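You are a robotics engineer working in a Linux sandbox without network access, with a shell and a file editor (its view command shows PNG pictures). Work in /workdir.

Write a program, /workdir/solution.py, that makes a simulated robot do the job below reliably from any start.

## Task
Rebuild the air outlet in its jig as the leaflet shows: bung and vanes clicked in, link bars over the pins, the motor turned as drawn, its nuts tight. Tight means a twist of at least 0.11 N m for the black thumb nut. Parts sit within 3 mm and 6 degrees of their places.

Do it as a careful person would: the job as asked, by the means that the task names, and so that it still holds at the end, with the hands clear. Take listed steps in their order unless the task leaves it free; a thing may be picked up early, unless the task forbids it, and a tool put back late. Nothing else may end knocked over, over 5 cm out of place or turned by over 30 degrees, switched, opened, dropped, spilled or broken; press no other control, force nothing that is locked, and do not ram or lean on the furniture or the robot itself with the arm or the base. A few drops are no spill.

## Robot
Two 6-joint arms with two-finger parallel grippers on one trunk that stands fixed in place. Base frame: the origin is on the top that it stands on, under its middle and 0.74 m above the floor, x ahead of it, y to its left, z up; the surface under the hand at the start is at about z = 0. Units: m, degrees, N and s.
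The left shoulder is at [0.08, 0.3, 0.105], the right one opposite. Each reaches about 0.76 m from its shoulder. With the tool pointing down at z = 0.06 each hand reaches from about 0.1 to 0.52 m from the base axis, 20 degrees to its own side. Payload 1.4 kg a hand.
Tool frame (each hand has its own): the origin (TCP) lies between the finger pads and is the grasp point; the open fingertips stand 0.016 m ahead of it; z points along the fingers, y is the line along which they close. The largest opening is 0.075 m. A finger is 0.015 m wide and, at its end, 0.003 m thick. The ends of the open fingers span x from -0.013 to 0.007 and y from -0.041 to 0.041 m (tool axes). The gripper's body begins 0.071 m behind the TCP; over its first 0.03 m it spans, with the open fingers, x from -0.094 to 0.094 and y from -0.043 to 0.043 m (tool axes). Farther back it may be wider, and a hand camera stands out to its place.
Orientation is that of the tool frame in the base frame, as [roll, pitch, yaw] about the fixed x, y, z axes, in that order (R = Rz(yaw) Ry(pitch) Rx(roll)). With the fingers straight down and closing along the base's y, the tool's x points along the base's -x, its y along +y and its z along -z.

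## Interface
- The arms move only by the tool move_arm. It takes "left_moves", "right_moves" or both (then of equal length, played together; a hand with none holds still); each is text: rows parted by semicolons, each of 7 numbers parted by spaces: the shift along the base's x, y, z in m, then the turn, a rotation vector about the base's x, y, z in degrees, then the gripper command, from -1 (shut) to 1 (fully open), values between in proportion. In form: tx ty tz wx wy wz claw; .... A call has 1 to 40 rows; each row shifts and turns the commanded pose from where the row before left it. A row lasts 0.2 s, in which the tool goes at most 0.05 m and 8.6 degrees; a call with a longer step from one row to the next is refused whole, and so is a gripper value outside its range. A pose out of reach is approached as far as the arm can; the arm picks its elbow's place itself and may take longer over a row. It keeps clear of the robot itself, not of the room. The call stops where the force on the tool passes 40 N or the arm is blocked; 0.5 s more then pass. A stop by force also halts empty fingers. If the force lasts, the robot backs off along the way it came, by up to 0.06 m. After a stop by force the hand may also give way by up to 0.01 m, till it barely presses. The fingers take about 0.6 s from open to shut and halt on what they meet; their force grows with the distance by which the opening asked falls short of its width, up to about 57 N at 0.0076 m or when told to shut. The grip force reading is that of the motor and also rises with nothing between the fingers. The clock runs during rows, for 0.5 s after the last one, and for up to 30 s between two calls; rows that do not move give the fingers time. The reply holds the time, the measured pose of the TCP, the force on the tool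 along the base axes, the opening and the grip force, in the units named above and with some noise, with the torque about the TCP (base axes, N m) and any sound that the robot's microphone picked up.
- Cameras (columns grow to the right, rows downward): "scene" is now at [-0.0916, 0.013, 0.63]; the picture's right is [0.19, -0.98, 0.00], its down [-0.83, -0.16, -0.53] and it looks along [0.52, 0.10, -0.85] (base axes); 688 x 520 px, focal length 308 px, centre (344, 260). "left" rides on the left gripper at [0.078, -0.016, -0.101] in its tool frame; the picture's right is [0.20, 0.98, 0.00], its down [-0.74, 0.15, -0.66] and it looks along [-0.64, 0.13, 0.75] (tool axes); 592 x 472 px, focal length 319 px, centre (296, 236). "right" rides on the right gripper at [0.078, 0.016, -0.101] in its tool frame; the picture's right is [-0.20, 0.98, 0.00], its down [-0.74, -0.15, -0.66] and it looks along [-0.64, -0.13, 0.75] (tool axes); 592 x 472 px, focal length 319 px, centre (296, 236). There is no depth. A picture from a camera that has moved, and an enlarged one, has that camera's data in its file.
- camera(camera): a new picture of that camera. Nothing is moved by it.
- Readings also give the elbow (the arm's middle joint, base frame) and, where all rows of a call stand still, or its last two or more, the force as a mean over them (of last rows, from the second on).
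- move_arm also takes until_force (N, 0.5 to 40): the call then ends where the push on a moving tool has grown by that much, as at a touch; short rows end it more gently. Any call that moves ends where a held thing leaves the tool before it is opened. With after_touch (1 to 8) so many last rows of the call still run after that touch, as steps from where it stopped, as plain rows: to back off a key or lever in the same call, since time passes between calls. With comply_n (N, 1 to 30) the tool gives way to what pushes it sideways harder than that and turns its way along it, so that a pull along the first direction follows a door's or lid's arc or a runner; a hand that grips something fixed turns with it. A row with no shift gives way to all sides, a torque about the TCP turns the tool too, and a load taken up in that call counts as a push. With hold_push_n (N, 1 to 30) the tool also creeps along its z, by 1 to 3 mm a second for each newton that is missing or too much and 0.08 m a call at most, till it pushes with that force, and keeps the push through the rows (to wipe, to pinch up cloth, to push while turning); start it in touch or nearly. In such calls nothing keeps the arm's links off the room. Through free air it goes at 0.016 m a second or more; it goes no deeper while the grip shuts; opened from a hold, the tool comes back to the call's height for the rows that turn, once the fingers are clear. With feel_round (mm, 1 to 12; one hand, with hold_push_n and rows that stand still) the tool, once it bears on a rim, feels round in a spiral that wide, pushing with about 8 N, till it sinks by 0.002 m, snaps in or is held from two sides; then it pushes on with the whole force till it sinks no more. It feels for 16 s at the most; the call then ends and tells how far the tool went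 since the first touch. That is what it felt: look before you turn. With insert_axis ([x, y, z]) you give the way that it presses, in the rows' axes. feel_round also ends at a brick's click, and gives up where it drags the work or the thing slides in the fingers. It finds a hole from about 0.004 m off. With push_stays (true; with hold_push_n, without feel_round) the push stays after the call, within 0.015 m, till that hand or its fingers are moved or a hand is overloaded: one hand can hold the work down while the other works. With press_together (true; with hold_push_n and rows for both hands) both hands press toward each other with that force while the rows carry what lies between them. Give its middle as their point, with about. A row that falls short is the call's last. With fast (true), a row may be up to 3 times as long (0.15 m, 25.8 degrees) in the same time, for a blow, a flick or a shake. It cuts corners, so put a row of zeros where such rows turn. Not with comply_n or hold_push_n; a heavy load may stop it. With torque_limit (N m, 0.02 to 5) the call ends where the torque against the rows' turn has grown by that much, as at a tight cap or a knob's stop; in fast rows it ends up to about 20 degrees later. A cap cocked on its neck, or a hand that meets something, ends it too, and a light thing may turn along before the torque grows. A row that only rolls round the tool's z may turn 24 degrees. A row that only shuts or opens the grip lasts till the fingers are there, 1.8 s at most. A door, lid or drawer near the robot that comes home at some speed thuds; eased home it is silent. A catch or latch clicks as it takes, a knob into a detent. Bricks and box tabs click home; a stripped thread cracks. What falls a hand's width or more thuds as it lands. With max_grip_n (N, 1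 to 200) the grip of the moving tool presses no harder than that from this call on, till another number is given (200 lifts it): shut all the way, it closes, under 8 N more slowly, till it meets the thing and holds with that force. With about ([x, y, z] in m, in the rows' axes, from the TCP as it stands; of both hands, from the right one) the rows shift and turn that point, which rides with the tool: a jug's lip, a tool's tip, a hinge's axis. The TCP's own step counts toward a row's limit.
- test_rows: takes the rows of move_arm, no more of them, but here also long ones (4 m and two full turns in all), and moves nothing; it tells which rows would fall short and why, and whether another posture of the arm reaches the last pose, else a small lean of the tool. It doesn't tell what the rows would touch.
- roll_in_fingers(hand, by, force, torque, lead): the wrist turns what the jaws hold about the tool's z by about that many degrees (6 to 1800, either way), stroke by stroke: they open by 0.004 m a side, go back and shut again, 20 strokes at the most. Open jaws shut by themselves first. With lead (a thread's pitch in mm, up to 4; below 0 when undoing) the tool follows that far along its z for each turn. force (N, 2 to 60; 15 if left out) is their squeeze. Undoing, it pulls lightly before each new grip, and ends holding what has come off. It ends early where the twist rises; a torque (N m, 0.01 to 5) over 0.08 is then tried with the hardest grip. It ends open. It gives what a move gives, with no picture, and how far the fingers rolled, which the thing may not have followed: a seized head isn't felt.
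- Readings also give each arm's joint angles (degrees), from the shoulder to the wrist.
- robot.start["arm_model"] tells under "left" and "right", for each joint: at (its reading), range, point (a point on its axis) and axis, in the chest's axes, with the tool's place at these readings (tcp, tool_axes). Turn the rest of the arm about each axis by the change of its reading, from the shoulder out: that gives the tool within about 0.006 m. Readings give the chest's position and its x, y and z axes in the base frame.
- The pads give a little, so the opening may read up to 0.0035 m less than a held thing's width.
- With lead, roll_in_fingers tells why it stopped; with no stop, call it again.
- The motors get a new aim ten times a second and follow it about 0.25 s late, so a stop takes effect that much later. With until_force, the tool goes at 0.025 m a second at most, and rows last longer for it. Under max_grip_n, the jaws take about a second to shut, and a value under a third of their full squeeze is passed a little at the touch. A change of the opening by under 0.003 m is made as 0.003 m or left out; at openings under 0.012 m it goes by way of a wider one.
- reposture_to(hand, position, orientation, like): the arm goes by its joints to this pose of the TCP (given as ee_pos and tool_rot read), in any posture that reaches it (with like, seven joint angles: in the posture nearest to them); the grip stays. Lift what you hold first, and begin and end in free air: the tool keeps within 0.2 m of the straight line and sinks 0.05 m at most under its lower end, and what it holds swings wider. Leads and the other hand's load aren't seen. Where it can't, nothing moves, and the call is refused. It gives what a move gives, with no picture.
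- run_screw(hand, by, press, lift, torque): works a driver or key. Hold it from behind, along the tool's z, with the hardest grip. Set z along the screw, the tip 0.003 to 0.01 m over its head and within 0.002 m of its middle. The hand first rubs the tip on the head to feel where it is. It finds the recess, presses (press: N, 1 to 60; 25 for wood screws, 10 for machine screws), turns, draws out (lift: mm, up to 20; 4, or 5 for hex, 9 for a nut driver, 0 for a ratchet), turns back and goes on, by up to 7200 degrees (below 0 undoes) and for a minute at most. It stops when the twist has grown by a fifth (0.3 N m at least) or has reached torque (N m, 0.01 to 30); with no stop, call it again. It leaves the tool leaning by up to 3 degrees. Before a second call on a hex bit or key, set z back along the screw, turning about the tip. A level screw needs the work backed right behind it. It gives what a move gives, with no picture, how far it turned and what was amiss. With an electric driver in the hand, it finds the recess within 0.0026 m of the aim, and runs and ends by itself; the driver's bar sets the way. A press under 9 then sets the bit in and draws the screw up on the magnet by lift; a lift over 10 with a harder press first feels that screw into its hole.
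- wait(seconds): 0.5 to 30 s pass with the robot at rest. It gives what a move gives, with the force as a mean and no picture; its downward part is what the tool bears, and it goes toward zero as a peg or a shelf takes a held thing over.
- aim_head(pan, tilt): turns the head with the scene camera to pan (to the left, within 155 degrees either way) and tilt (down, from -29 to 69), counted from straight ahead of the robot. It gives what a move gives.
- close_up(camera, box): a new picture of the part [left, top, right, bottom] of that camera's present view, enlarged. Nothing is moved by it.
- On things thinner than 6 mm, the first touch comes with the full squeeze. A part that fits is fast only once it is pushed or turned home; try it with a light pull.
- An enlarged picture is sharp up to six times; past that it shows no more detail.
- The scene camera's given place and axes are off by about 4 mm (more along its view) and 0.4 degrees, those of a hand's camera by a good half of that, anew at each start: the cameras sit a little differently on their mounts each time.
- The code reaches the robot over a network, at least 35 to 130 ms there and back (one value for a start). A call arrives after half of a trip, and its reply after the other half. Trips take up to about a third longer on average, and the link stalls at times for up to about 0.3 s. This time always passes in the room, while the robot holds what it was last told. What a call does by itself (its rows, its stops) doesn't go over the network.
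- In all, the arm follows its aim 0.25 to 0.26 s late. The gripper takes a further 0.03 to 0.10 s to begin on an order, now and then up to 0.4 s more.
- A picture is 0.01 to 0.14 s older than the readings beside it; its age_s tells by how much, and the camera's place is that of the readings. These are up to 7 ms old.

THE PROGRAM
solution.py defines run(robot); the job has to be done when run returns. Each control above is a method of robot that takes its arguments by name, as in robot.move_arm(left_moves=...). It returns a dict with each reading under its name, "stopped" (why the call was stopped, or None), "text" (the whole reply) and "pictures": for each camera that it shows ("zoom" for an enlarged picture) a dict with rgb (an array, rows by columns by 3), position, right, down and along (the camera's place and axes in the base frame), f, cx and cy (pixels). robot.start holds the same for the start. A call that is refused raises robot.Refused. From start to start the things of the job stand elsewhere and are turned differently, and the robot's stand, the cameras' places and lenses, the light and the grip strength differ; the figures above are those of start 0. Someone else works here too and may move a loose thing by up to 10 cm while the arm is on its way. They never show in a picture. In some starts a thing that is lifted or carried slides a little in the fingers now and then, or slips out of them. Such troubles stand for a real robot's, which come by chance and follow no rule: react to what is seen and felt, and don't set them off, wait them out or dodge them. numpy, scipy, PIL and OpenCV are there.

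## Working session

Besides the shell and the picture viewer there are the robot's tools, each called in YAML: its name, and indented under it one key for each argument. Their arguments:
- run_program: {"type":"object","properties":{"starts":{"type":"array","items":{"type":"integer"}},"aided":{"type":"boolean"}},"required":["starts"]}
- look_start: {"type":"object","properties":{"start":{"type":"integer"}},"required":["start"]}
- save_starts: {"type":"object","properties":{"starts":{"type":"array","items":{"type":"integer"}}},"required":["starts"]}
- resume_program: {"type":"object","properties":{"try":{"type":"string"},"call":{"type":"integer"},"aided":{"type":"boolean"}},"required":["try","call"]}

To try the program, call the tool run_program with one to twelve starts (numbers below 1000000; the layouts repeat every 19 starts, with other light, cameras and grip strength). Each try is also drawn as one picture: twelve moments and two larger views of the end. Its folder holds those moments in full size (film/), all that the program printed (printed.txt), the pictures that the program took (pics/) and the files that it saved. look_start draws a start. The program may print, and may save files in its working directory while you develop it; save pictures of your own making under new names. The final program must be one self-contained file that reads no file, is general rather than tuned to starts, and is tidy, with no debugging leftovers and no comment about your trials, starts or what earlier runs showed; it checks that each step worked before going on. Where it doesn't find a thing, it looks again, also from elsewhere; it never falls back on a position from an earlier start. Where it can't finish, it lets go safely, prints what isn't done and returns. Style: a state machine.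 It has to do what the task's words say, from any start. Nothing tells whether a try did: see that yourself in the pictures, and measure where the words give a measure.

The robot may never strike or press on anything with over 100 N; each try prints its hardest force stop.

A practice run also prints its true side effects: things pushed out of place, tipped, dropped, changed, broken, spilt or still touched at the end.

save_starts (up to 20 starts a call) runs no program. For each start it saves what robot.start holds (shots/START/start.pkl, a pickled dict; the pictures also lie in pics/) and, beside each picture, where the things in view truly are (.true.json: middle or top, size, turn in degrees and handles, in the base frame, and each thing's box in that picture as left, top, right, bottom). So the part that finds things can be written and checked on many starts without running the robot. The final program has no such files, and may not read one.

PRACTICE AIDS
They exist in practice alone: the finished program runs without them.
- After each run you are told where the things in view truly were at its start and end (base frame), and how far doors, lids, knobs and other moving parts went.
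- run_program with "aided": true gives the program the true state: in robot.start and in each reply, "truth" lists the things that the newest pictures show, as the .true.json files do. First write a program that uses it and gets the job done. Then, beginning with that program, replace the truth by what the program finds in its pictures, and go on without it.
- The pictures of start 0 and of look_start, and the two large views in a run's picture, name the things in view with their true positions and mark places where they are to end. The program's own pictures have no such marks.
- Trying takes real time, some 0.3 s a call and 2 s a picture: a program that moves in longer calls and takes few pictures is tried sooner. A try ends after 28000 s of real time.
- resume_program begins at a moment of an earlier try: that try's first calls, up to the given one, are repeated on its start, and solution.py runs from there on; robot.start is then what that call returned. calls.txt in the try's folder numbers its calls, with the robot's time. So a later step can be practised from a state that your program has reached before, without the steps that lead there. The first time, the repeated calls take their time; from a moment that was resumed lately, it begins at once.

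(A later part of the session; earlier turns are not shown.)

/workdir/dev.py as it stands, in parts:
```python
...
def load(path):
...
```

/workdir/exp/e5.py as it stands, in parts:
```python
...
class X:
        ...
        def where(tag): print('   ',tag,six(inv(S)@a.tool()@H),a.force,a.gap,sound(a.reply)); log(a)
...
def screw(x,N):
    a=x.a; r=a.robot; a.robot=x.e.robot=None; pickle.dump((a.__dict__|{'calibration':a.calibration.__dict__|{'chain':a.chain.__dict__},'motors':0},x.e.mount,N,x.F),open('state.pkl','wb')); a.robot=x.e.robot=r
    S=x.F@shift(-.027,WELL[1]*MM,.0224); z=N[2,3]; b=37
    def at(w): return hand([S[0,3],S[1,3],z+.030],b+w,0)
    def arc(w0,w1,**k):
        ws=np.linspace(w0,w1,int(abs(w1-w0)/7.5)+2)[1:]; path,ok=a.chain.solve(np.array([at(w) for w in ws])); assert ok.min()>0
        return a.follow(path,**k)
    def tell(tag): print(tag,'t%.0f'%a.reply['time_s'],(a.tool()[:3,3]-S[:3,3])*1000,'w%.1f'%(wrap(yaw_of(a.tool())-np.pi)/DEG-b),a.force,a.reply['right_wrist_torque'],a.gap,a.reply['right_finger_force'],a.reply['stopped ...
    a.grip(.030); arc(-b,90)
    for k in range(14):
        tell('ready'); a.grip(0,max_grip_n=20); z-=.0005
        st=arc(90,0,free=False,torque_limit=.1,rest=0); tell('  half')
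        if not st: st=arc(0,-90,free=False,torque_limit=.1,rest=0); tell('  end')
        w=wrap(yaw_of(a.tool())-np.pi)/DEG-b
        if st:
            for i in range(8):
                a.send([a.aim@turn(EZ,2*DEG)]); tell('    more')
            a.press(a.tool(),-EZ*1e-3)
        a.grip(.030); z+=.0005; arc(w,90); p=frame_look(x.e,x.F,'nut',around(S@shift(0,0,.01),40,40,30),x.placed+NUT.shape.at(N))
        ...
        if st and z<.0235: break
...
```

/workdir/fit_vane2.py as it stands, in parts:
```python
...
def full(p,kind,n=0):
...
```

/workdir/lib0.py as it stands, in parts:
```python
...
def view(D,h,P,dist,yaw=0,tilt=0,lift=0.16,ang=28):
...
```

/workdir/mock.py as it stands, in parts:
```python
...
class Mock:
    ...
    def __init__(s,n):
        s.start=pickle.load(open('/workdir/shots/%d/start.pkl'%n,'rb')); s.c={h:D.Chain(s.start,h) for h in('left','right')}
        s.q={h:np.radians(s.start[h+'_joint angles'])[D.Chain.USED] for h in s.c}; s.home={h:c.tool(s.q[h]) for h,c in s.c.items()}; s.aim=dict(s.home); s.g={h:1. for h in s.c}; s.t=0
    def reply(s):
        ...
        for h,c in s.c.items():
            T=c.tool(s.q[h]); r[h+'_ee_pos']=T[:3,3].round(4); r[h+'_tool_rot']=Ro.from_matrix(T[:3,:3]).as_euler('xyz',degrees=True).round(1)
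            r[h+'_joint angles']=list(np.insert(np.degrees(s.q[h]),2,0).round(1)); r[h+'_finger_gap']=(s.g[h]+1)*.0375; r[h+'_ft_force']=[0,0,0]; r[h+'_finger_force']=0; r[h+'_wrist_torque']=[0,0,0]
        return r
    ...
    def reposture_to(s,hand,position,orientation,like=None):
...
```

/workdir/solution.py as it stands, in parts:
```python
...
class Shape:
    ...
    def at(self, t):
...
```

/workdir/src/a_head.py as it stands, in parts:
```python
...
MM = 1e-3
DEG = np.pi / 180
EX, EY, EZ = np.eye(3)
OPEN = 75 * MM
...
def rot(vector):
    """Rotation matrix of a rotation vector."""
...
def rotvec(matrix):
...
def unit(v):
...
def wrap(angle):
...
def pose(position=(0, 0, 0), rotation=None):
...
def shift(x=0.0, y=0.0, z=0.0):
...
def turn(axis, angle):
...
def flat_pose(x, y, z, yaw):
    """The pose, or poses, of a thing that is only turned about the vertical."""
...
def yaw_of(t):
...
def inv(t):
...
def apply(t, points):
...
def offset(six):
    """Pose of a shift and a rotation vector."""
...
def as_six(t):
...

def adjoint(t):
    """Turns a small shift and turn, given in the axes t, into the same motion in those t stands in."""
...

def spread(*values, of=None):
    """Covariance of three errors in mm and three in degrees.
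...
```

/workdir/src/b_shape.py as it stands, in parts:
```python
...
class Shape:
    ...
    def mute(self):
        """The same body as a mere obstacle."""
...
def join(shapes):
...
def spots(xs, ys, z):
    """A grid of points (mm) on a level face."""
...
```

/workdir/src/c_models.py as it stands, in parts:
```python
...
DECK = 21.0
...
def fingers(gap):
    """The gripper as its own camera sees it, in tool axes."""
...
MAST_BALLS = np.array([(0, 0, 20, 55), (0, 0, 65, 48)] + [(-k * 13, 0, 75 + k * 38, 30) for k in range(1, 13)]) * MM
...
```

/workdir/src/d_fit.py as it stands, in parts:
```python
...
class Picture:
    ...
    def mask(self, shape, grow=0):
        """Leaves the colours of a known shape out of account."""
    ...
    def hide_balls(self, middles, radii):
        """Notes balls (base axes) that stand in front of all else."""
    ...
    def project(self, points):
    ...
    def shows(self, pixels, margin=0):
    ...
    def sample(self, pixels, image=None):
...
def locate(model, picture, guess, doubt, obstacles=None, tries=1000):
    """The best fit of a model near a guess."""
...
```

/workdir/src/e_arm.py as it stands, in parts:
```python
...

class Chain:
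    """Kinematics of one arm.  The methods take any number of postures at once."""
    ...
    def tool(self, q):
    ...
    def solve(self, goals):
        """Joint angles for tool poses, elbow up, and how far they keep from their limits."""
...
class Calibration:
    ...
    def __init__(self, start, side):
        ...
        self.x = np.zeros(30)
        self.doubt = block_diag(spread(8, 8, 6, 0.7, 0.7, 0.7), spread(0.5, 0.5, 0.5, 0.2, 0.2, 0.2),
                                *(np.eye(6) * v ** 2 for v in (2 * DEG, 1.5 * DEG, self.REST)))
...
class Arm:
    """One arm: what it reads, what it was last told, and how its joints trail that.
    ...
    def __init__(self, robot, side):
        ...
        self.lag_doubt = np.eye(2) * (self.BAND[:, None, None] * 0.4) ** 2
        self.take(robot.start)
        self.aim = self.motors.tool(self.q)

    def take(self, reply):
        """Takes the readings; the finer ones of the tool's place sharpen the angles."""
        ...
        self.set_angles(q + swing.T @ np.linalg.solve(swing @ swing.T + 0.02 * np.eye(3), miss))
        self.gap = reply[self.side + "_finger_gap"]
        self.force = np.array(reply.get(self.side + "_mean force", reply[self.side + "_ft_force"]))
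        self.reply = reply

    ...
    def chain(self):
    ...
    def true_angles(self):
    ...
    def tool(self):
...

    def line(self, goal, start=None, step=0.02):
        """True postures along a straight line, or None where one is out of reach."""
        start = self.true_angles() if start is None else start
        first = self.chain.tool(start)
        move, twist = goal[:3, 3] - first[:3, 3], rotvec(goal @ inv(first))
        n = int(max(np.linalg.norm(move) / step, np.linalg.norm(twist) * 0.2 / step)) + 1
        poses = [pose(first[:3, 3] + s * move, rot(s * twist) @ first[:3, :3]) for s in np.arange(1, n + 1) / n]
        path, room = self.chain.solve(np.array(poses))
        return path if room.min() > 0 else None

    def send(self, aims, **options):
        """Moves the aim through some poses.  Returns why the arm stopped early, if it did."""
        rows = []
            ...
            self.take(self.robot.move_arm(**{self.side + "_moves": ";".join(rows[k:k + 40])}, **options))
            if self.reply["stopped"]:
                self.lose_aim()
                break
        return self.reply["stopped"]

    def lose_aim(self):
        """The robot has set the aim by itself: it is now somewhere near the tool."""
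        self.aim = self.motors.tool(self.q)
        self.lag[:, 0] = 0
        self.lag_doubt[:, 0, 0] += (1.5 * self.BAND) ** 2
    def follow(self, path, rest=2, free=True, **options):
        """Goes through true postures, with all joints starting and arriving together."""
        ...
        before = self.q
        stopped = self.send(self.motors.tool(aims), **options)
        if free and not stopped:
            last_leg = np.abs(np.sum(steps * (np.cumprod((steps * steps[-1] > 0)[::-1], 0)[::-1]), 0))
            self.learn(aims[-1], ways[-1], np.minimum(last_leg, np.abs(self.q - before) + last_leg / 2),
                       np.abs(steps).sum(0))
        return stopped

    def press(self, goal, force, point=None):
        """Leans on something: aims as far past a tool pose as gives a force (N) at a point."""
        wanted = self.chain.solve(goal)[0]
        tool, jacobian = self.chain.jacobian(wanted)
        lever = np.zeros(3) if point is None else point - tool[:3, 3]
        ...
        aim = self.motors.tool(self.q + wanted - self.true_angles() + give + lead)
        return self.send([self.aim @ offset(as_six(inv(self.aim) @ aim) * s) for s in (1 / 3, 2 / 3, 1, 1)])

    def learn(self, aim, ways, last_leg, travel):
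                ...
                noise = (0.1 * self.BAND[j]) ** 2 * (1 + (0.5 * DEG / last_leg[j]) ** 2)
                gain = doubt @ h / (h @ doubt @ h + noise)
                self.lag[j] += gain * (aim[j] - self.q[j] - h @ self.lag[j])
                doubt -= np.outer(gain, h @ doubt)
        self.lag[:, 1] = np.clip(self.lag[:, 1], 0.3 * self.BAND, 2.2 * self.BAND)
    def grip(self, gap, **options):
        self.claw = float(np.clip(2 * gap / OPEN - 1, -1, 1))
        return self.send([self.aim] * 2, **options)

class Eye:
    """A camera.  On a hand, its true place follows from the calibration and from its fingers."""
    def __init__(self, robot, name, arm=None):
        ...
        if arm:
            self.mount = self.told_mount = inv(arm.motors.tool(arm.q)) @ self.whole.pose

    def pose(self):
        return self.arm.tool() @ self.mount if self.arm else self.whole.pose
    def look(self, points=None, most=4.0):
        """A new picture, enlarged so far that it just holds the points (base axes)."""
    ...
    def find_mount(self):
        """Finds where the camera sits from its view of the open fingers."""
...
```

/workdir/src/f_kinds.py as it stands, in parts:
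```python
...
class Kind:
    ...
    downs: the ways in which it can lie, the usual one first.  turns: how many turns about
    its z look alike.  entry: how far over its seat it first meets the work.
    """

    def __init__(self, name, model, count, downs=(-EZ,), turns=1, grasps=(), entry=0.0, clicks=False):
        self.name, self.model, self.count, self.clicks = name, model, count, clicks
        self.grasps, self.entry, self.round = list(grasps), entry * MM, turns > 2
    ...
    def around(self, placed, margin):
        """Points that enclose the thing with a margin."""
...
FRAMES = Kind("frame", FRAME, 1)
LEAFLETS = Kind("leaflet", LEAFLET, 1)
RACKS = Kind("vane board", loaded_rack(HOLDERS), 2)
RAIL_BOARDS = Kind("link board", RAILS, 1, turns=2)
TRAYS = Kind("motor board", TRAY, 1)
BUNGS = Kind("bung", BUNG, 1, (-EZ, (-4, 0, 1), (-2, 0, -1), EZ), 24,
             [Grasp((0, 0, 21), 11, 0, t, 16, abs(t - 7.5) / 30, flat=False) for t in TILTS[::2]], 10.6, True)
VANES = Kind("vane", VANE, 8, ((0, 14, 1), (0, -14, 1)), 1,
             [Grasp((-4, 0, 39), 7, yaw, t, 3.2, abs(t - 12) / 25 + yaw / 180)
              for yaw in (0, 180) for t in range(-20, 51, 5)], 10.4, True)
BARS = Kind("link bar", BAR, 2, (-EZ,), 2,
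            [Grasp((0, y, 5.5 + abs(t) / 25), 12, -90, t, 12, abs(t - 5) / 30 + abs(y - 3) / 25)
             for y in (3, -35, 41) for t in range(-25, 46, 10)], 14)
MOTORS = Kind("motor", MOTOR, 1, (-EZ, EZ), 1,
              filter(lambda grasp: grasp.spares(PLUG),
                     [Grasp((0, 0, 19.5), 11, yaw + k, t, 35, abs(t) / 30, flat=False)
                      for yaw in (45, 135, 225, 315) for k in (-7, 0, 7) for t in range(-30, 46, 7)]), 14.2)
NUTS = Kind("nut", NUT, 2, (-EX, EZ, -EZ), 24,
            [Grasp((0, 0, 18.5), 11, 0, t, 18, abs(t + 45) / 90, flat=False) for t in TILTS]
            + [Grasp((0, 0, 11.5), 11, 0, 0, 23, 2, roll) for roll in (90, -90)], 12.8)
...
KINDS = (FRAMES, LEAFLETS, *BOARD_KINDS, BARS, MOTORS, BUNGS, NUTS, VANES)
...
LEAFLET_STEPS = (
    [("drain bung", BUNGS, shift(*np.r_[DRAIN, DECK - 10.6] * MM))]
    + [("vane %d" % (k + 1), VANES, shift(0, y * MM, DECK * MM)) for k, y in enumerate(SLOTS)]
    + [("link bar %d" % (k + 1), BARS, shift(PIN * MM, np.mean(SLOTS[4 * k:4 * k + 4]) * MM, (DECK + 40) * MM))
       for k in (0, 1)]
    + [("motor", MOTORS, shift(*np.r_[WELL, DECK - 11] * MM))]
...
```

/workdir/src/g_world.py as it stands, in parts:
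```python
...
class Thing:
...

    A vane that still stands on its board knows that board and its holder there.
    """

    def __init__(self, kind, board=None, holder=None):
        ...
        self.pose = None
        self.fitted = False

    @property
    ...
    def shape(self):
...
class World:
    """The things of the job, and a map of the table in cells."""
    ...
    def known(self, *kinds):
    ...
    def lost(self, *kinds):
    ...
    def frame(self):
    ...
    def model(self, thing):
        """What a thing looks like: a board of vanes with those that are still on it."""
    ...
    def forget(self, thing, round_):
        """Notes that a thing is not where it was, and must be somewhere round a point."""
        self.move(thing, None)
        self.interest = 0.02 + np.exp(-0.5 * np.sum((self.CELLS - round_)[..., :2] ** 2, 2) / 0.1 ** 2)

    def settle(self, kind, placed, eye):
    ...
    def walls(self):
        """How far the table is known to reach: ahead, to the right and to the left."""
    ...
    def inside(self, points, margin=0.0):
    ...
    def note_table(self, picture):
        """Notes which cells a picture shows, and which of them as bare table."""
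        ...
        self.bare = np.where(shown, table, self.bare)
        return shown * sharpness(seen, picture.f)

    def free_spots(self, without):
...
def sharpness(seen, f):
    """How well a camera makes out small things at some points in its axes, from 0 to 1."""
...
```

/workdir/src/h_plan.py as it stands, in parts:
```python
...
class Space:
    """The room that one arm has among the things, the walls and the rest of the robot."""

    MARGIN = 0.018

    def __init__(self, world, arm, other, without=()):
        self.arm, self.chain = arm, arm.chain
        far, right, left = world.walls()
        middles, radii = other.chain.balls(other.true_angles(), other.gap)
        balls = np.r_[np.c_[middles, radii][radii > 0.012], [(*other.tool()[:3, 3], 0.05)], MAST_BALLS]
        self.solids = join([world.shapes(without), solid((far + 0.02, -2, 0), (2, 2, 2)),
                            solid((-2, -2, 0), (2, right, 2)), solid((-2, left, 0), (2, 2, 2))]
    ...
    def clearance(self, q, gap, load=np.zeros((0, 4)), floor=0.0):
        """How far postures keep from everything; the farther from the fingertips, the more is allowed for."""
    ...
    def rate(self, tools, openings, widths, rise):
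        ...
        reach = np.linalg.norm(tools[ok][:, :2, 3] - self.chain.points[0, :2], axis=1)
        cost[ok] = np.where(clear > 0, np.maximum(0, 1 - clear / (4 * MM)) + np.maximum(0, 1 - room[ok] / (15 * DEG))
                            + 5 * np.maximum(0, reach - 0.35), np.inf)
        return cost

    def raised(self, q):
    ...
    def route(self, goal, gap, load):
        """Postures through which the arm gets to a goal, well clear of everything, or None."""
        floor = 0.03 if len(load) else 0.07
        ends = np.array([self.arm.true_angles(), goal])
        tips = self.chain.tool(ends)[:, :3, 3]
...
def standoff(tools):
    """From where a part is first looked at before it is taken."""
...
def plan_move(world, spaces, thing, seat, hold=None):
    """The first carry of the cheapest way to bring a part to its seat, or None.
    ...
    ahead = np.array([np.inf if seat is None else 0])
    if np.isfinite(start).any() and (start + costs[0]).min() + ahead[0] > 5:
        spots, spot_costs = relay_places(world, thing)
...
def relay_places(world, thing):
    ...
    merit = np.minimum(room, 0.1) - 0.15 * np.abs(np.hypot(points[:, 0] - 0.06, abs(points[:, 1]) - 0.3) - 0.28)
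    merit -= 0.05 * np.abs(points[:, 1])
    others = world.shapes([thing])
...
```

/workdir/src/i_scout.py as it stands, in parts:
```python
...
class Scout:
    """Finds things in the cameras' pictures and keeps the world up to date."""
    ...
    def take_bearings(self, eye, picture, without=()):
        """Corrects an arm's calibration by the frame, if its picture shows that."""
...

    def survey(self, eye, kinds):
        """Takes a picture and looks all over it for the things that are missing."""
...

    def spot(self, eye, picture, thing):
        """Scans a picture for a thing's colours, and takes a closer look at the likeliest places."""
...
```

```bash
cd /workdir && python3 - <<'EOF'
import re
def sub(f,a,b,n=1):
    s=open(f).read(); assert a in s,(f,a); open(f,'w').write(s.replace(a,b,n))
# scout
s=open('src/i_scout.py').read()
i=s.index('    def survey(self'); j=s.index('    def spot(self')
s=s[:i]+'''    def survey(self, eye):
        """Takes a picture and looks all over it for what is missing.  Tells whether it shows the frame."""
        world, picture = self.world, eye.look()
        framed = eye.arm and self.take_bearings(eye, picture)
        for middles, radii in [arm.balls() for arm in self.arms] + [(MAST_BALLS[:, :3], MAST_BALLS[:, 3])]:
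            picture.hide_balls(middles, radii)
        world.note_table(picture)
        in_view = picture.covered
        for kind in KINDS:
            for thing in world.lost(kind):
                picture.covered = in_view.copy()
                picture.mask(join(other.shape() for other in world.known() if other.kind.grasps or not kind.grasps
                                  or other.kind is LEAFLETS).at(inv(picture.pose)), 4 * MM)
                if not self.spot(eye, picture, thing):
                    break
        return framed

'''+s[j:]
open('src/i_scout.py','w').write(s)
sub('src/g_world.py','        return shown * sharpness(seen, picture.f)\n','        self.interest *= 1 - 0.9 * shown * sharpness(seen, picture.f)\n')
sub('src/g_world.py','        self.fitted = False\n','        self.fitted = self.strayed = False\n')
sub('src/g_world.py','''        self.move(thing, None)
''','''        self.move(thing, None)
        thing.strayed = True
''')
sub('src/g_world.py','''    A vane that still stands on its board knows that board and its holder there.
''','''    A vane that still stands on its board knows that board and its holder there.
    What has strayed may lie in any way.
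''')
# arm
sub('src/e_arm.py','''        self.take(robot.start)
        self.aim''','''        self.clicked = False
        self.take(robot.start)
        self.aim''')
sub('src/e_arm.py','''        self.force = np.array(reply.get(self.side + "_mean force", reply[self.side + "_ft_force"]))
''','''        self.torque = np.array(reply[self.side + "_wrist_torque"])
        self.clicked |= any(word in str(reply.get("heard")) for word in ("snap", "click"))
''')
sub('src/e_arm.py','''    def line(self, goal, start=None, step=0.02):
        """True postures along a straight line, or None where one is out of reach."""
        start = self.true_angles() if start is None else start
        first = self.chain.tool(start)
        move, twist = goal[:3, 3] - first[:3, 3], rotvec(goal @ inv(first))
        n = int(max(np.linalg.norm(move) / step, np.linalg.norm(twist) * 0.2 / step)) + 1
        poses = [pose(first[:3, 3] + s * move, rot(s * twist) @ first[:3, :3]) for s in np.arange(1, n + 1) / n]
        path, room = self.chain.solve(np.array(poses))
        return path if room.min() > 0 else None
''','''    def balls(self):
        return self.chain.balls(self.true_angles(), self.gap)

    def postures(self, tools):
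        path, room = self.chain.solve(np.array(tools))
        if room.min() < 0:
            raise Setback("the %s arm does not reach there" % self.side)
        return path

    def steer(self, goal, step=6 * MM, **options):
        """Moves the tool along a straight line."""
        first = self.tool()
        move, twist = goal[:3, 3] - first[:3, 3], rotvec(goal @ inv(first))
        n = int(max(np.linalg.norm(move) / step, np.linalg.norm(twist) * 0.2 / step)) + 1
        self.follow(self.postures([pose(first[:3, 3] + s * move, rot(s * twist) @ first[:3, :3])
                                   for s in np.arange(1, n + 1) / n]), **options)

    def travel(self, way):
        """Goes from posture to posture, slowing down at each."""
        path = []
        for a, b in zip(way, way[1:]):
            tips = self.chain.tool(np.linspace(a, b, 6))[:, :3, 3]
            length = np.linalg.norm(np.diff(tips, axis=0), axis=1).sum()
            s = np.linspace(0, 1, int(max(length / 0.022, np.abs(b - a).max() / (5 * DEG))) + 3)[1:, None]
            path += list(a + (b - a) * (s - 0.11 * np.sin(2 * np.pi * s)))
        self.follow(np.array(path), rest=3)
''')
sub('src/e_arm.py','''        """Moves the aim through some poses.  Returns why the arm stopped early, if it did."""''','''        """Moves the aim through some poses."""''')
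sub('src/e_arm.py','''            if self.reply["stopped"]:
                self.lose_aim()
                break
        return self.reply["stopped"]

    def lose_aim(self):
        """The robot has set the aim by itself: it is now somewhere near the tool."""
        self.aim = self.motors.tool(self.q)
''','''            stopped = self.reply["stopped"]
            if stopped:
                self.lose_aim("the measured one" in stopped)
                raise Stopped(stopped)

    def lose_aim(self, at_tool):
        """After a stop the aim is where the tool is, or else it is set there."""
        self.aim = self.motors.tool(self.q)
        if not at_tool:
            self.take(self.robot.reposture_to(
                hand=self.side, position=self.aim[:3, 3].tolist(), like=self.reply[self.side + "_joint angles"],
                orientation=Rotation.from_matrix(self.aim[:3, :3]).as_euler("xyz", degrees=True).tolist()))
''')
sub('src/e_arm.py','''        stopped = self.send(self.motors.tool(aims), **options)
        if free and not stopped:
''','''        self.send(self.motors.tool(aims), **options)
        if free:
''')
sub('src/e_arm.py','''                       np.abs(steps).sum(0))
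        return stopped
''','''                       np.abs(steps).sum(0))
''')
sub('src/e_arm.py','''        wanted = self.chain.solve(goal)[0]
''','''        wanted = self.postures(goal)
''')
sub('src/e_arm.py','        return self.send([self.aim @ offset(as_six','        self.send([self.aim @ offset(as_six')
sub('src/e_arm.py','        return self.send([self.aim] * 2, **options)','        self.send([self.aim] * 2, **options)')
sub('src/e_arm.py','''                gain = doubt @ h / (h @ doubt @ h + noise)
                self.lag[j] += gain * (aim[j] - self.q[j] - h @ self.lag[j])
''','''                miss = aim[j] - self.q[j] - h @ self.lag[j]
                gain = doubt @ h / max(h @ doubt @ h + noise, (miss / 3) ** 2)
                self.lag[j] += gain * miss
''')
sub('src/e_arm.py','''class Chain:''','''class Setback(Exception):
    """Something did not go as it should."""


class Stopped(Setback):
    """The robot ended a move early."""


class Chain:''')
sub('src/e_arm.py','spread(8, 8, 6, 0.7, 0.7, 0.7)','spread(11, 11, 7, 0.7, 0.7, 0.9)')
# planner
sub('src/h_plan.py','''    def __init__(self, world, arm, other, without=()):
        self.arm, self.chain = arm, arm.chain
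        far, right, left = world.walls()
        middles, radii = other.chain.balls(other.true_angles(), other.gap)
        balls = np.r_[np.c_[middles, radii][radii > 0.012], [(*other.tool()[:3, 3], 0.05)], MAST_BALLS]
''','''    def __init__(self, world, arm, other, posture, without=()):
        self.arm, self.chain = arm, arm.chain
        far, right, left = world.walls()
        middles, radii = other.chain.balls(posture, other.gap)
        balls = np.r_[np.c_[middles, radii][radii > 0.012], [(*other.chain.tool(posture)[:3, 3], 0.05)], MAST_BALLS]
''')
sub('src/h_plan.py','''        cost[ok] = np.where(clear > 0, np.maximum(0, 1 - clear / (4 * MM)) + np.maximum(0, 1 - room[ok] / (15 * DEG))
                            + 5 * np.maximum(0, reach - 0.35), np.inf)
        return cost
''','''        slant = np.arccos(-tools[ok][:, 2, :3] @ self.SIGHT)
        excess = np.array([1 - clear / (4 * MM), 1 - room[ok] / (15 * DEG), 7 * (reach - 0.35), slant / (15 * DEG) - 4])
        cost[ok] = np.where(clear > 0, np.maximum(0, excess).sum(0), np.inf)
        return cost

    def viewpoints(self):
        """Postures, clear of everything, from which to look round."""
        x, y, _ = self.chain.points[0]
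        q, room = self.chain.solve(np.array([
            hand((x + reach * np.cos(bearing), y + reach * np.sin(bearing), height), bearing + yaw * DEG, tilt * DEG)
            for bearing in np.arange(-90, 91, 15) * DEG for reach in (0.16, 0.24, 0.32, 0.42)
            for height, tilt in ((0.125, -5), (0.15, 8), (0.21, 24)) for yaw in (-80, -40, 0, 40, 80)]))
        q = q[room > 5 * DEG]
        return q[self.clearance(q, OPEN, floor=self.FLOOR) > self.MARGIN + 0.005]
''')
sub('src/h_plan.py','''    MARGIN = 0.018
''','''    MARGIN, FLOOR = 0.018, 0.06
    SIGHT = unit((-78, 0, 101))
''')
sub('src/h_plan.py','''        floor = 0.03 if len(load) else 0.07
        ends =''','''        floor = self.FLOOR
        ends =''')
sub('src/h_plan.py','+ ahead[0] > 5:','+ ahead[0] > 3.5:')
sub('src/h_plan.py','merit -= 0.05 * np.abs(points[:, 1])','merit -= 0.1 * np.abs(points[:, 1])')
EOF
cat > src/j_job.py <<'EOF'


# -------------------------------------------------------------------------- the job

class Hold:
    """A part between the pads.  They centre and square it; in their plane it may shift and turn."""

    def __init__(self, arm, grasp, thing):
        self.arm, self.grasp, self.thing = arm, grasp, thing
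        self.pads = inv(grasp.pose) @ grasp.pads
        free = self.freedoms()
        away = as_six(inv(arm.tool() @ self.pads) @ thing.pose @ grasp.pads)
        self.pose = self.pads @ offset(free @ np.linalg.lstsq(free, away, rcond=None)[0]) @ inv(grasp.pads)

    def freedoms(self):
        """The motions that the pads allow, in their axes: up, level, a tilt, and a spin of what is round."""
        up = unit(self.arm.tool()[2, :3] * (1, 0, 1))
        spin = self.grasp.pads[2, :3] * (not self.grasp.flat and not self.thing.kind.round)
        return block_diag(np.c_[up, np.cross(EY, up)], np.c_[EY, spin])

    def doubt(self, up, level, tilt):
        """Covariance in the part's axes of such motions (mm, degrees)."""
        free = self.freedoms() * (up * MM, level * MM, tilt * DEG, max(tilt, 2) * DEG)
        change = adjoint(inv(self.pose) @ self.pads)
        return change @ (free @ free.T + spread(0.1, 0.4, 0.1, 0.7, 0.1, 0.7)) @ change.T

    def placed(self):
        return self.arm.tool() @ self.pose

    def firm(self):
        return self.arm.gap > 0.45 * self.grasp.width

    def balls(self):
        points = apply(self.pose, self.thing.kind.dots)
        return np.c_[points, np.full(len(points), 2 * MM)]


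class Step:
    """One line of the leaflet, and how far it has got."""

    def __init__(self, name, kind, seat):
        self.name, self.kind, self.seat = name, kind, seat
        self.thing, self.done, self.setbacks, self.misses = None, False, 0, 0


class State(Enum):
    SURVEY = auto()
    CHOOSE = auto()
    FIND = auto()
    PLAN = auto()
    PICK = auto()
    SET_DOWN = auto()
    INSERT = auto()
    PRESS = auto()
    RELEASE = auto()
    CHECK = auto()
    REACH_NUT = auto()
    WIND = auto()
    TIGHTEN = auto()
    RECOVER = auto()
    FINISH = auto()
    DONE = auto()


class Job:
    """The state machine.  Each state is the method of its name, which returns the next state."""

    PARK = np.array([0, -25, 95, 70, 90, 0]) * DEG
    PATIENCE = 8
    NUDGES = np.array([(0, 0), (0, 0), (1, 0), (-1, 0), (0, 1), (0, -1), (2, 0), (-2, 0)]) * 1.3 * MM
    NUT_GRASP = hand((0, 0, 30 * MM))
    NUT_OPENING = 32 * MM

    def __init__(self, robot):
        self.robot = robot
        self.arms = [Arm(robot, side) for side in ("left", "right")]
        self.eyes = {arm: Eye(robot, arm.side, arm) for arm in self.arms}
        self.scene = Eye(robot, "scene")
        self.world = World()
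        self.scout = Scout(self.world, self.arms)
        self.steps = [Step(*step) for step in LEAFLET_STEPS]
        self.step, self.arm = self.steps[0], self.arms[0]
        self.move = self.hold = None
        self.views = {arm: [] for arm in self.arms}

    def run(self):
        state = State.SURVEY
        while state is not State.DONE:
            try:
                state = getattr(self, state.name.lower())()
            except (Setback, self.robot.Refused) as trouble:
                print("%s, %s: %s" % (self.step.name, state.name.lower(), trouble))
                self.step.setbacks += 1
                state = State.RECOVER if self.step.setbacks < self.PATIENCE else State.FINISH

    # -- getting about

    @property
    def eye(self):
        return self.eyes[self.arm]

    @property
    def seat(self):
        return self.world.frame @ self.step.seat

    def space(self, arm, without=(), parked=True):
        other, = (a for a in self.arms if a is not arm)
        return Space(self.world, arm, other, self.PARK if parked else other.true_angles(), without)

    def travel(self, posture):
        """Takes the working arm, with what it holds, to a posture."""
        hold = self.hold
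        space = self.space(self.arm, [hold.thing] if hold else [], parked=False)
        way = space.route(posture, self.arm.gap, hold.balls() if hold else np.zeros((0, 4)))
        if way is None:
            raise Setback("the %s arm finds no clear way" % self.arm.side)
        self.arm.travel(way)
        if hold and not hold.firm():
            raise Setback("the part has slipped out")

    def use(self, arm):
        """Makes an arm the working one; the other gets out of its way."""
        if arm is not self.arm and np.abs(self.arm.true_angles() - self.PARK).max() > 6 * DEG:
            self.travel(self.PARK)
        self.arm = arm

    def best_view(self, arm, points, weights):
        """The new viewpoint from which an arm sees the most of some points, and how much that is."""
        eye, q = self.eyes[arm], self.space(arm).viewpoints()
        cameras = arm.chain.tool(q) @ eye.mount
        seen = (points - cameras[:, None, :3, 3]) @ cameras[:, :3, :3]
        pixels = eye.whole.project(seen)
        shown = eye.whole.shows(pixels, 10) & (eye.whole.sample(pixels, eye.whole.covered)[..., 0] == 0)
        worth = (shown * sharpness(seen, eye.whole.f)) @ weights
        for before in self.views[arm]:
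            worth *= 1 - np.exp(-np.sum((q - before) ** 2, 1) / (45 * DEG) ** 2)
        return worth.max(), q[worth.argmax()]

    def look_from(self, arm, posture):
        self.use(arm)
        self.views[arm].append(posture)
        self.travel(posture)
        return self.scout.survey(self.eye)

    def search(self, found, most):
        """Looks at ever new parts of the table till something is found."""
        world = self.world
        for _ in range(most):
            if found():
                break
            cells = world.inside(world.CELLS, -0.03)
            worth, posture, arm = max(((*self.best_view(arm, world.CELLS[cells], world.interest[cells]), arm)
                                       for arm in self.arms), key=lambda view: view[0] * (1 + (view[2] is self.arm)))
            self.look_from(arm, posture)
        return found()

    # -- the states

    def survey(self):
        """Finds the frame, learns both arms' errors from it, and finds the other things."""
        world = self.world
        self.scout.survey(self.scene)
        for arm in self.arms:
            self.arm = arm
            self.travel(self.PARK)
            self.eye.find_mount()
        self.scout.survey(self.scene)
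        if not self.search(lambda: world.frame is not None, 8):
            raise Setback("the frame is not found")
        marks = apply(world.frame, spots((0,), np.linspace(-225, 225, 16), DECK)[0])
        for arm in self.arms:
            framed = (self.look_from(arm, self.best_view(arm, marks, np.ones(len(marks)))[1]) for _ in range(7))
            if not all(any(framed) for _ in range(4)):
                raise Setback("the %s camera does not find the frame" % arm.side)
        self.search(lambda: not world.lost(), 10)
        return State.CHOOSE

    def choose(self):
        """Takes up the first step that isn't done, with the leftmost part of its kind."""
        steps = [step for step in self.steps if not step.done]
        if not steps:
            return State.FINISH
        step = self.step = steps[0]
        if not step.thing:
            taken = [other.thing for other in self.steps]
            step.thing = max((thing for thing in self.world.things if thing.kind is step.kind and thing not in taken),
                             key=lambda thing: -1 if thing.pose is None else thing.pose[1, 3])
        return State.PLAN

    def find(self):
        """Looks for the part where it may be, then everywhere."""
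        world, thing = self.world, self.step.thing
        self.views = {arm: [] for arm in self.arms}
        self.scout.survey(self.eye)
        if not self.search(lambda: thing.pose is not None, 6):
            world.interest[:], thing.strayed = 1, True
            self.scout.survey(self.scene)
            if not self.search(lambda: thing.pose is not None, 12):
                raise Setback("it is not found")
        return State.PLAN

    def plan(self):
        thing, hold = self.step.thing, self.hold
        if thing.pose is None:
            return State.FIND
        if thing.fitted:
            return State.CHECK
        self.move = plan_move(self.world, [self.space(arm, [thing]) for arm in self.arms], thing, self.seat, hold)
        if not self.move:
            raise Setback("no hand can bring it to its place")
        if hold:
            return State.INSERT if self.move.final else State.SET_DOWN
        thing.pose = thing.pose @ self.move.taken
        return State.PICK

    def pick(self):
        thing, grasp, arm = self.step.thing, self.move.grasp, self.move.arm
        planned = thing.pose
        self.use(arm)
        self.travel(arm.postures(standoff(planned @ grasp.pose)))
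        arm.grip(grasp.opening)
        if not self.scout.check(self.eye, thing, 0.03, 7, 7, 3, 1.5, 1.5, 7, flip=True):
            return self.miss()
        if not close_to(thing.pose, planned, 8 * MM, 8 * DEG):
            return State.PLAN
        arm.steer(thing.pose @ grasp.pose @ shift(z=-0.016), 0.01)
        if not self.scout.check(self.eye, thing, 0.018, 1.5, 1.5, 1.5, 1, 1, 2):
            arm.steer(standoff(thing.pose @ grasp.pose), 0.01)
            return self.miss()
        arm.steer(thing.pose @ grasp.pose)
        if not close_to(arm.tool(), thing.pose @ grasp.pose, 1.5 * MM, 1.5 * DEG):
            arm.steer(thing.pose @ grasp.pose, free=False)
        arm.grip(0)
        if not -3.5 * MM < arm.gap - grasp.width < 1.5 * MM or arm.gap < 0.45 * grasp.width:
            raise Setback("the fingers shut to %.1f mm" % (arm.gap / MM))
        self.hold, thing.board = Hold(arm, grasp, thing), None
        arm.steer(shift(z=0.02) @ arm.tool(), free=False)
        return State.INSERT if self.move.final else State.SET_DOWN

    def miss(self):
        """The part is not where it was: it has to be looked for."""
        thing = self.step.thing
        print("%s: it is not where it was" % self.step.name)
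        self.step.setbacks += 0.5
        self.world.forget(thing.board or thing, thing.middle)
        return State.FIND if self.step.setbacks < self.PATIENCE else State.FINISH

    def look_at_load(self, *doubts):
        """Takes a picture of the held part and what is under it, and notes how it lies in the hand.

        The doubts are tried in turn; one that is wider counts only if it gives a better fit.
        """
        hold, eye = self.hold, self.eye
        kind = hold.thing.kind
        picture = eye.look(kind.around(hold.placed(), max(0.015, 0.05 - kind.size / 2)))
        whole = picture.cover
        picture.cover += kind.model.shape.mute().at(inv(eye.mount) @ hold.pose)
        framed = self.scout.take_bearings(eye, picture, [hold.thing])
        picture.cover = whole
        fits = [locate(kind.model, picture, inv(eye.mount) @ hold.pose, hold.doubt(*doubt)) for doubt in doubts]
        fit = fits[np.argmax([fit.support - 0.03 * k for k, fit in enumerate(fits)])]
        if fit.support > 0.5:
            hold.pose = eye.mount @ fit.pose
        return framed

    def set_down(self):
        arm, hold, put = self.arm, self.hold, self.move.put
        self.travel(arm.postures(shift(z=0.025) @ put @ inv(hold.pose)))
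        self.look_at_load((1, 1, 1.5), (5, 1.5, 4), (8, 6, 12))
        arm.steer(put @ inv(hold.pose), 4 * MM, free=False)
        arm.press(put @ inv(hold.pose), -3 * EZ)
        return State.RELEASE

    def insert(self):
        """Brings the part over its seat, lines it up by sight, and lowers it."""
        arm, hold, step = self.arm, self.hold, self.step
        put, entry = shift(*self.NUDGES[step.misses % len(self.NUDGES)]) @ self.move.put, step.kind.entry
        self.travel(arm.postures(shift(z=entry + 0.014) @ put @ inv(hold.pose)))
        self.look_at_load((1, 1, 1.5), (5, 1.5, 4), (8, 6, 12))
        over = shift(z=entry + 0.004) @ put
        arm.steer(over @ inv(hold.pose))
        if not self.look_at_load((0.7, 0.7, 1), (5, 1.5, 4)) and not self.scout.take_bearings(
                self.eye, self.eye.look(), [hold.thing]):
            raise Setback("the frame is not seen")
        for _ in range(4):
            if close_to(hold.placed(), over, (0.5 * MM, 0.5 * MM, 2.5 * MM), 0.8 * DEG):
                break
            arm.steer(over @ inv(hold.pose))
        arm.clicked = False
        arm.steer(put @ inv(hold.pose), 3 * MM, free=False)
        return State.PRESS

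    def press(self):
        """Pushes the part home, harder and harder; if it stands on a rim, it is lifted for a new try."""
        arm, hold, step, put = self.arm, self.hold, self.step, self.move.put

        def height():
            return hold.placed()[2, 3] - put[2, 3]

        home = shift(z=-height()) @ arm.tool()
        for force in range(5, step.kind.push + 1, 4):
            if arm.clicked or (not step.kind.clicks and height() < 0.5 * MM):
                break
            arm.press(home, -force * EZ, put[:3, 3])
            if height() > 0.6 * step.kind.entry and not arm.clicked:
                touch = height()
                arm.steer(shift(z=0.012) @ arm.tool(), free=False)
                hold.pose = inv(arm.tool()) @ shift(z=step.kind.entry - touch) @ hold.placed()
                step.misses += 1
                raise Setback("it stands %.0f mm over its seat" % (touch / MM))
        arm.press(shift(z=max(height(), 0)) @ home, np.zeros(3))
        if not hold.firm():
            raise Setback("the part has slipped out")
        if step.kind.clicks and not arm.clicked:
            print("%s: no click was heard" % step.name)
        hold.thing.fitted = True
        return State.RELEASE

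    def release(self):
        hold, self.hold = self.hold, None
        hold.thing.pose = hold.placed() if hold.thing.fitted else self.move.put
        self.arm.grip(hold.grasp.opening)
        self.arm.steer(self.arm.tool() @ shift(z=-0.03), 8 * MM, free=False)
        return State.PLAN

    def check(self):
        """Looks whether the part sits where it should."""
        step, thing, seat = self.step, self.step.thing, self.move.put
        if not self.scout.check(self.eye, thing, 0.025, 1, 1, 2, 1.5, 1.5, 1.5):
            thing.fitted = False
            return self.miss()
        if not close_to(thing.pose, seat, (3 * MM, 3 * MM, (7 if step.kind is NUTS else 3) * MM), 6 * DEG):
            thing.fitted = False
            raise Setback("it does not sit in its place")
        if step.kind is NUTS:
            return State.REACH_NUT
        thing.pose, step.done = seat, True
        return State.CHOOSE

    def nut_tools(self, angles):
        """Tool poses round the nut, turned so far from the arm's line to it."""
        x, y, _ = self.seat[:3, 3]
        bearing = np.arctan2(y - self.arm.chain.points[0, 1], x - self.arm.chain.points[0, 0])
        return flat_pose(x, y, self.step.thing.pose[2, 3], bearing + np.asarray(angles) * DEG) @ self.NUT_GRASP

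    def swing(self, start, end, **options):
        angles = np.linspace(start, end, int(abs(end - start) / 7.5) + 2)[1:]
        self.arm.follow(self.arm.postures(self.nut_tools(angles)), **options)

    def look_at_nut(self):
        """Notes how high the nut stands on its stud, and returns that."""
        nut, seat = self.step.thing, self.seat
        nut.pose = shift(z=nut.pose[2, 3] - seat[2, 3]) @ seat
        if not self.scout.check(self.eye, nut, 0.03, 0.4, 0.4, 2, 0.7, 0.7, 0.1):
            raise Setback("the nut is not seen on its stud")
        return nut.pose[2, 3] - seat[2, 3]

    def reach_nut(self):
        """Brings the nearer hand down round the nut, wound up for a stroke."""
        self.use(min(self.arms, key=lambda arm: np.linalg.norm(arm.chain.points[0] - self.seat[:3, 3])))
        self.travel(self.arm.postures(shift(z=0.025) @ self.nut_tools(90)))
        self.arm.grip(self.NUT_OPENING)
        self.look_at_nut()
        self.arm.steer(self.nut_tools(90))
        self.strokes, self.drag = 0, []
        return State.WIND

    def wind(self):
        """Turns the nut down by half a turn."""
        arm = self.arm
        arm.grip(0, max_grip_n=40)
        if abs(arm.gap - 17 * MM) > 2.5 * MM:
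            raise Setback("the fingers shut to %.1f mm" % (arm.gap / MM))
        self.step.thing.pose = shift(z=-0.5 * MM) @ self.step.thing.pose
        try:
            self.swing(90, -90, free=False, rest=0, torque_limit=0.15)
        except Stopped as stop:
            if "torque" not in str(stop):
                raise
            return State.TIGHTEN
        self.drag.append(-arm.torque[2])
        self.wind_back()
        self.strokes += 1
        if self.strokes > 24:
            raise Setback("the nut does not get tight")
        return State.WIND

    def wind_back(self):
        self.arm.grip(self.NUT_OPENING)
        self.swing(wrap(yaw_of(self.arm.tool()) - yaw_of(self.nut_tools(0))) / DEG, 90)
        return self.look_at_nut()

    def tighten(self):
        """Turns on in small steps till the twist, less the arm's own drag, is twice what is asked."""
        arm = self.arm
        drag = abs(np.median(self.drag or [0.08]))
        arm.grip(0, max_grip_n=200)
        twist = 0
        for _ in range(16):
            arm.send([pose(arm.aim[:3, 3], rot(-2 * DEG * EZ) @ arm.aim[:3, :3])] * 2)
            twist = arm.torque[2] - drag
            if twist > 0.22:
                break
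        arm.press(arm.tool(), np.zeros(3))
        if self.wind_back() > 1.5 * MM or twist < 0.22:
            self.strokes += 2
            return State.WIND
        arm.steer(shift(z=0.03) @ arm.tool(), 8 * MM, free=False)
        self.step.done = True
        return State.CHOOSE

    def recover(self):
        """Gets the hand free after a setback, and goes on from what is known."""
        arm, hold = self.arm, self.hold
        if hold and not hold.firm():
            self.world.forget(hold.thing, hold.placed()[:3, 3])
            self.hold = None
        if not self.hold and arm.claw == -1:
            arm.grip(arm.gap + 0.02, max_grip_n=200)
        if not self.hold and arm.tool()[2, 3] < 0.12:
            arm.steer(arm.tool() @ shift(z=-0.03), 8 * MM, free=False)
        return State.CHOOSE if self.world.frame is not None else State.SURVEY

    def finish(self):
        """Lets go, takes the hands away and tells what isn't done."""
        for arm in [self.arm] + self.arms:
            try:
                self.use(arm)
                self.travel(self.PARK)
            except (Setback, self.robot.Refused) as trouble:
                print("the %s arm is not parked: %s" % (arm.side, trouble))
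        left = [step.name for step in self.steps if not step.done]
        print("Not done: " + ", ".join(left) if left else "The outlet is rebuilt.")
        return State.DONE


def run(robot):
    Job(robot).run()
EOF
python3 - <<'EOF'
def sub(f,a,b,n=1):
    s=open(f).read(); assert a in s,(f,a); open(f,'w').write(s.replace(a,b,n))
import os; os.chdir('/workdir')
sub('src/a_head.py','''def adjoint(t):''','''def close_to(a, b, distance, angle):
    """Whether two poses differ by less than a distance along each axis and an angle."""
    return np.all(np.abs(a[:3, 3] - b[:3, 3]) < distance) and np.linalg.norm(rotvec(inv(a) @ b)) < angle


def adjoint(t):''')
sub('src/f_kinds.py','grasps=(), entry=0.0, clicks=False):\n        self.name, self.model, self.count, self.clicks = name, model, count, clicks','grasps=(), entry=0.0, push=0, clicks=False):\n        self.name, self.model, self.count, self.push, self.clicks = name, model, count, push, clicks')
sub('src/f_kinds.py','first meets the work.\n','first meets the work.  push: the most\n    that it is pushed home with (N).\n')
sub('src/f_kinds.py','10.6, True)','10.6, 33, True)')
sub('src/f_kinds.py','10.4, True)','10.4, 29, True)')
sub('src/f_kinds.py','10)], 14)','10)], 14, 13)')
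sub('src/f_kinds.py','14.2)','14.2, 9)')
sub('src/f_kinds.py','12.8)','12.8, 5)')
sub('src/e_arm.py','''            self.mount = self.told_mount = inv(arm.motors.tool(arm.q)) @ self.whole.pose
''','''            self.mount = self.told_mount = inv(arm.motors.tool(arm.q)) @ self.whole.pose
            self.whole.mask(fingers(0.04).at(inv(self.mount)), 5 * MM)
''')
EOF
cat > tmp/truth.py <<'EOF'
from dev import *
import re
def parse(line):
    return [(m[0].strip(),np.array(eval(m[1])),float(m[2])) for m in re.findall(r'([a-z ]+) middle (\[.*?\]), turned (\S+) degrees',line)]
def true_pose(name,c,yaw,tilt=0):
    c=np.array(c,float); y=yaw*DEG
    if name=='outlet frame': return FRAMES,flat_pose(c[0],c[1],0,y+np.pi/2)
    if name=='vane board': return RACKS,flat_pose(c[0],c[1],0,y+np.pi/2)
    if name=='link board': return RAIL_BOARDS,flat_pose(c[0],c[1],0,y+np.pi/2)
    if name=='motor board': return TRAYS,flat_pose(c[0],c[1],0,y+np.pi/2)
    if name=='link bar': return BARS,flat_pose(c[0],c[1],c[2]-.004,y+np.pi/2)
    if name=='drain bung': return BUNGS,flat_pose(c[0],c[1],c[2]-.013,0)
    if name=='swing motor': return MOTORS,flat_pose(c[0],c[1],c[2]-.011,y+np.pi/2)@shift(0,.003,0)
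    if name=='black thumb nut': return NUTS,flat_pose(*c,y)@turn(EY,-90*DEG)@shift(0,0,-.0115)
    if name=='air vane': return VANES,flat_pose(c[0],c[1],c[2]-.022,y+np.pi/2)@shift(.004,0,0)
    return None,None
Y0={0:55,1:-45,2:45,3:5,4:-195,5:105,6:5,7:5,8:5,9:5,10:105,11:-45,12:-95,13:-95,14:5,15:5,16:5,17:55,18:5}
X0={1:268,5:268,11:268,16:268}
LEAF={0:(567,-29,6),1:(503,91,0),2:(497,44,-1),3:(562,-99,-7),4:(560,-100,15),5:(493,143,-2),6:(529,-20,6),7:(538,-72,3),8:(559,-6,3),9:(558,143,-10),10:(558,186,-5),11:(487,-20,-2),12:(542,-151,6),13:(539,7,4),14:(543,-29,-6),15:(536,83,9),16:(500,100,9),17:(514,61,6),18:(561,-61,7)}
def true_list(n):
    th={}
    for f in glob.glob('/workdir/shots/%d/pics/*.true.json'%n):
        for t in json.load(open(f))['things']: th[(t['name'],tuple(t['centre']))]=t
    L=[(FRAMES,flat_pose(X0.get(n,318)*MM,Y0[n]*MM,0,0)),(LEAFLETS,flat_pose(LEAF[n][0]*MM,LEAF[n][1]*MM,0,LEAF[n][2]*DEG))]
    vs=[]
    for t in th.values():
        k,T=true_pose(t['name'],t['centre'],t['yaw'])
        if k is VANES: vs.append(T)
        elif k in (TRAYS,BUNGS,MOTORS,NUTS,BARS): L.append((k,T))
    while vs:
        g=[v for v in vs if abs(yaw_of(v)-yaw_of(vs[0]))<1e-3 and np.linalg.norm(v[:3,3]-vs[0][:3,3])<.13]; vs=[v for v in vs if not any(v is u for u in g)]
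        L.append((RACKS,flat_pose(*np.mean([v[:2,3] for v in g],0),0,yaw_of(g[0]))))
    b=[T for k,T in L if k is BARS]
    if b: L.append((RAIL_BOARDS,flat_pose(*np.mean([v[:2,3] for v in b],0),0,yaw_of(b[0]))))
    return L
def fill(w,n,kinds={}):
    y0=Y0[n]*MM
    for k,T in true_list(n):
        l=[t for t in w.lost() if t.kind.name==k.name]
        if l: w.move(l[0],T)
    C=w.CELLS; w.table=(C[...,0]<.79)&(C[...,1]<max(.49,y0+.6))&(C[...,1]>min(-.51,y0-.6)); w.bare=w.table&(np.hypot(C[...,0]-.04,abs(C[...,1])-.3)>.11)&(np.hypot(C[...,0],C[...,1])>.07)
    return w
def true_world(n): return fill(World(),n)
class R:
    def __init__(s,n): s.start=pickle.load(open('/workdir/shots/%d/start.pkl'%n,'rb'))
EOF
cat > tmp/dry.py <<'EOF'
"""whole job on the kinematic mock, perception replaced by truth"""
import sys; sys.path.insert(0,'tmp')
import dev; from truth import *
from mock import Mock
import time
def desc(m,T):
    z=T[:3,2]; return '%s(%d,%d l%d)'%(m.arm.side[0],*(T[:2,3]*1000),np.degrees(np.arccos(-z[2])))
class M(Mock):
    def reply(s):
        r=Mock.reply(s); j=getattr(s,'job',None)
        for h in s.c:
            if s.g[h]==-1 and j: r[h+'_finger_gap']=(j.move.grasp.width-.001) if not j.step.thing.fitted or j.hold else .017
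            r[h+'_wrist_torque']=[0,0,.05+.4*(getattr(j,'strokes',0)>1)]
        r['heard']='snap' if j and j.hold and j.hold.placed()[2,3]<j.move.put[2,3]+.0002 else None
        return r
    def move_arm(s,**k):
        s.calls+=1; r=Mock.move_arm(s,**k)
        if 'torque_limit' in k and s.job.strokes>1:
            r['stopped']='the torque grew; the commanded pose is now the measured one'; h=s.job.arm.side; s.aim[h]=s.c[h].tool(s.q[h]); s.job.step.thing.pose=s.job.seat
        return r
for n in map(int,sys.argv[1:]):
    r=M(n); r.calls=0; j=r.job=Job(r); fill(j.world,n); out=['%d:'%n]
    j.steps=[s for k,s in enumerate(j.steps) if sum(t.kind is s.kind for t in j.steps[:k])<len(j.world.known(s.kind))]
    Scout.survey=lambda s,e:True; Scout.check=lambda *a,**k:True; Job.look_at_load=lambda *a:True; Eye.find_mount=lambda s:True
    j.search=lambda f,m:True
    pick=j.pick
    def p():
        m=j.move; th=j.step.thing
        if th.kind is VANES: out.append('v%s%d c%.1f'%(m.arm.side[0],np.degrees(np.arccos(-m.grasp.pose[2,2])),m.cost))
        else: out.append('| %s %s>%s c%.1f'%(th.kind.name[:2],desc(m,th.pose@m.grasp.pose),desc(m,m.put@m.grasp.pose)[1:],m.cost))
        return pick()
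    j.pick=p; t0=time.time(); j.run(); print(' '.join(out),'t%.0f sim%.0f calls %d'%(time.time()-t0,r.t,r.calls))
EOF
time python3 tmp/dry.py 0 4
```

```text
drain bung, check: it does not sit in its place
drain bung, plan: no hand can bring it to its place
drain bung, plan: no hand can bring it to its place
drain bung, plan: no hand can bring it to its place
drain bung, plan: no hand can bring it to its place
drain bung, plan: no hand can bring it to its place
drain bung, plan: no hand can bring it to its place
drain bung, plan: no hand can bring it to its place
Not done: drain bung, vane 1, vane 2, vane 3, vane 4, vane 5, vane 6, vane 7, vane 8, link bar 1, link bar 2, motor, nut 1, nut 2
0: | bu r(518,-312 l14)>(157,-41 l14) c3.8 | bu l(159,-37 l14)>(302,258 l14) c0.3 t8 sim101 calls 41
drain bung, check: it does not sit in its place
drain bung, plan: no hand can bring it to its place
drain bung, plan: no hand can bring it to its place
drain bung, plan: no hand can bring it to its place
drain bung, plan: no hand can bring it to its place
drain bung, plan: no hand can bring it to its place
drain bung, plan: no hand can bring it to its place
drain bung, plan: no hand can bring it to its place
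Not done: drain bung, vane 1, vane 2, vane 3, vane 4, vane 5, vane 6, vane 7, vane 8, link bar 1, link bar 2, motor, nut 1, nut 2
4: | bu r(520,-459 l14)>(302,5 l14) c1.5 t3 sim78 calls 30
real	0m11.091s
user	0m10.949s
sys	0m0.249s
```

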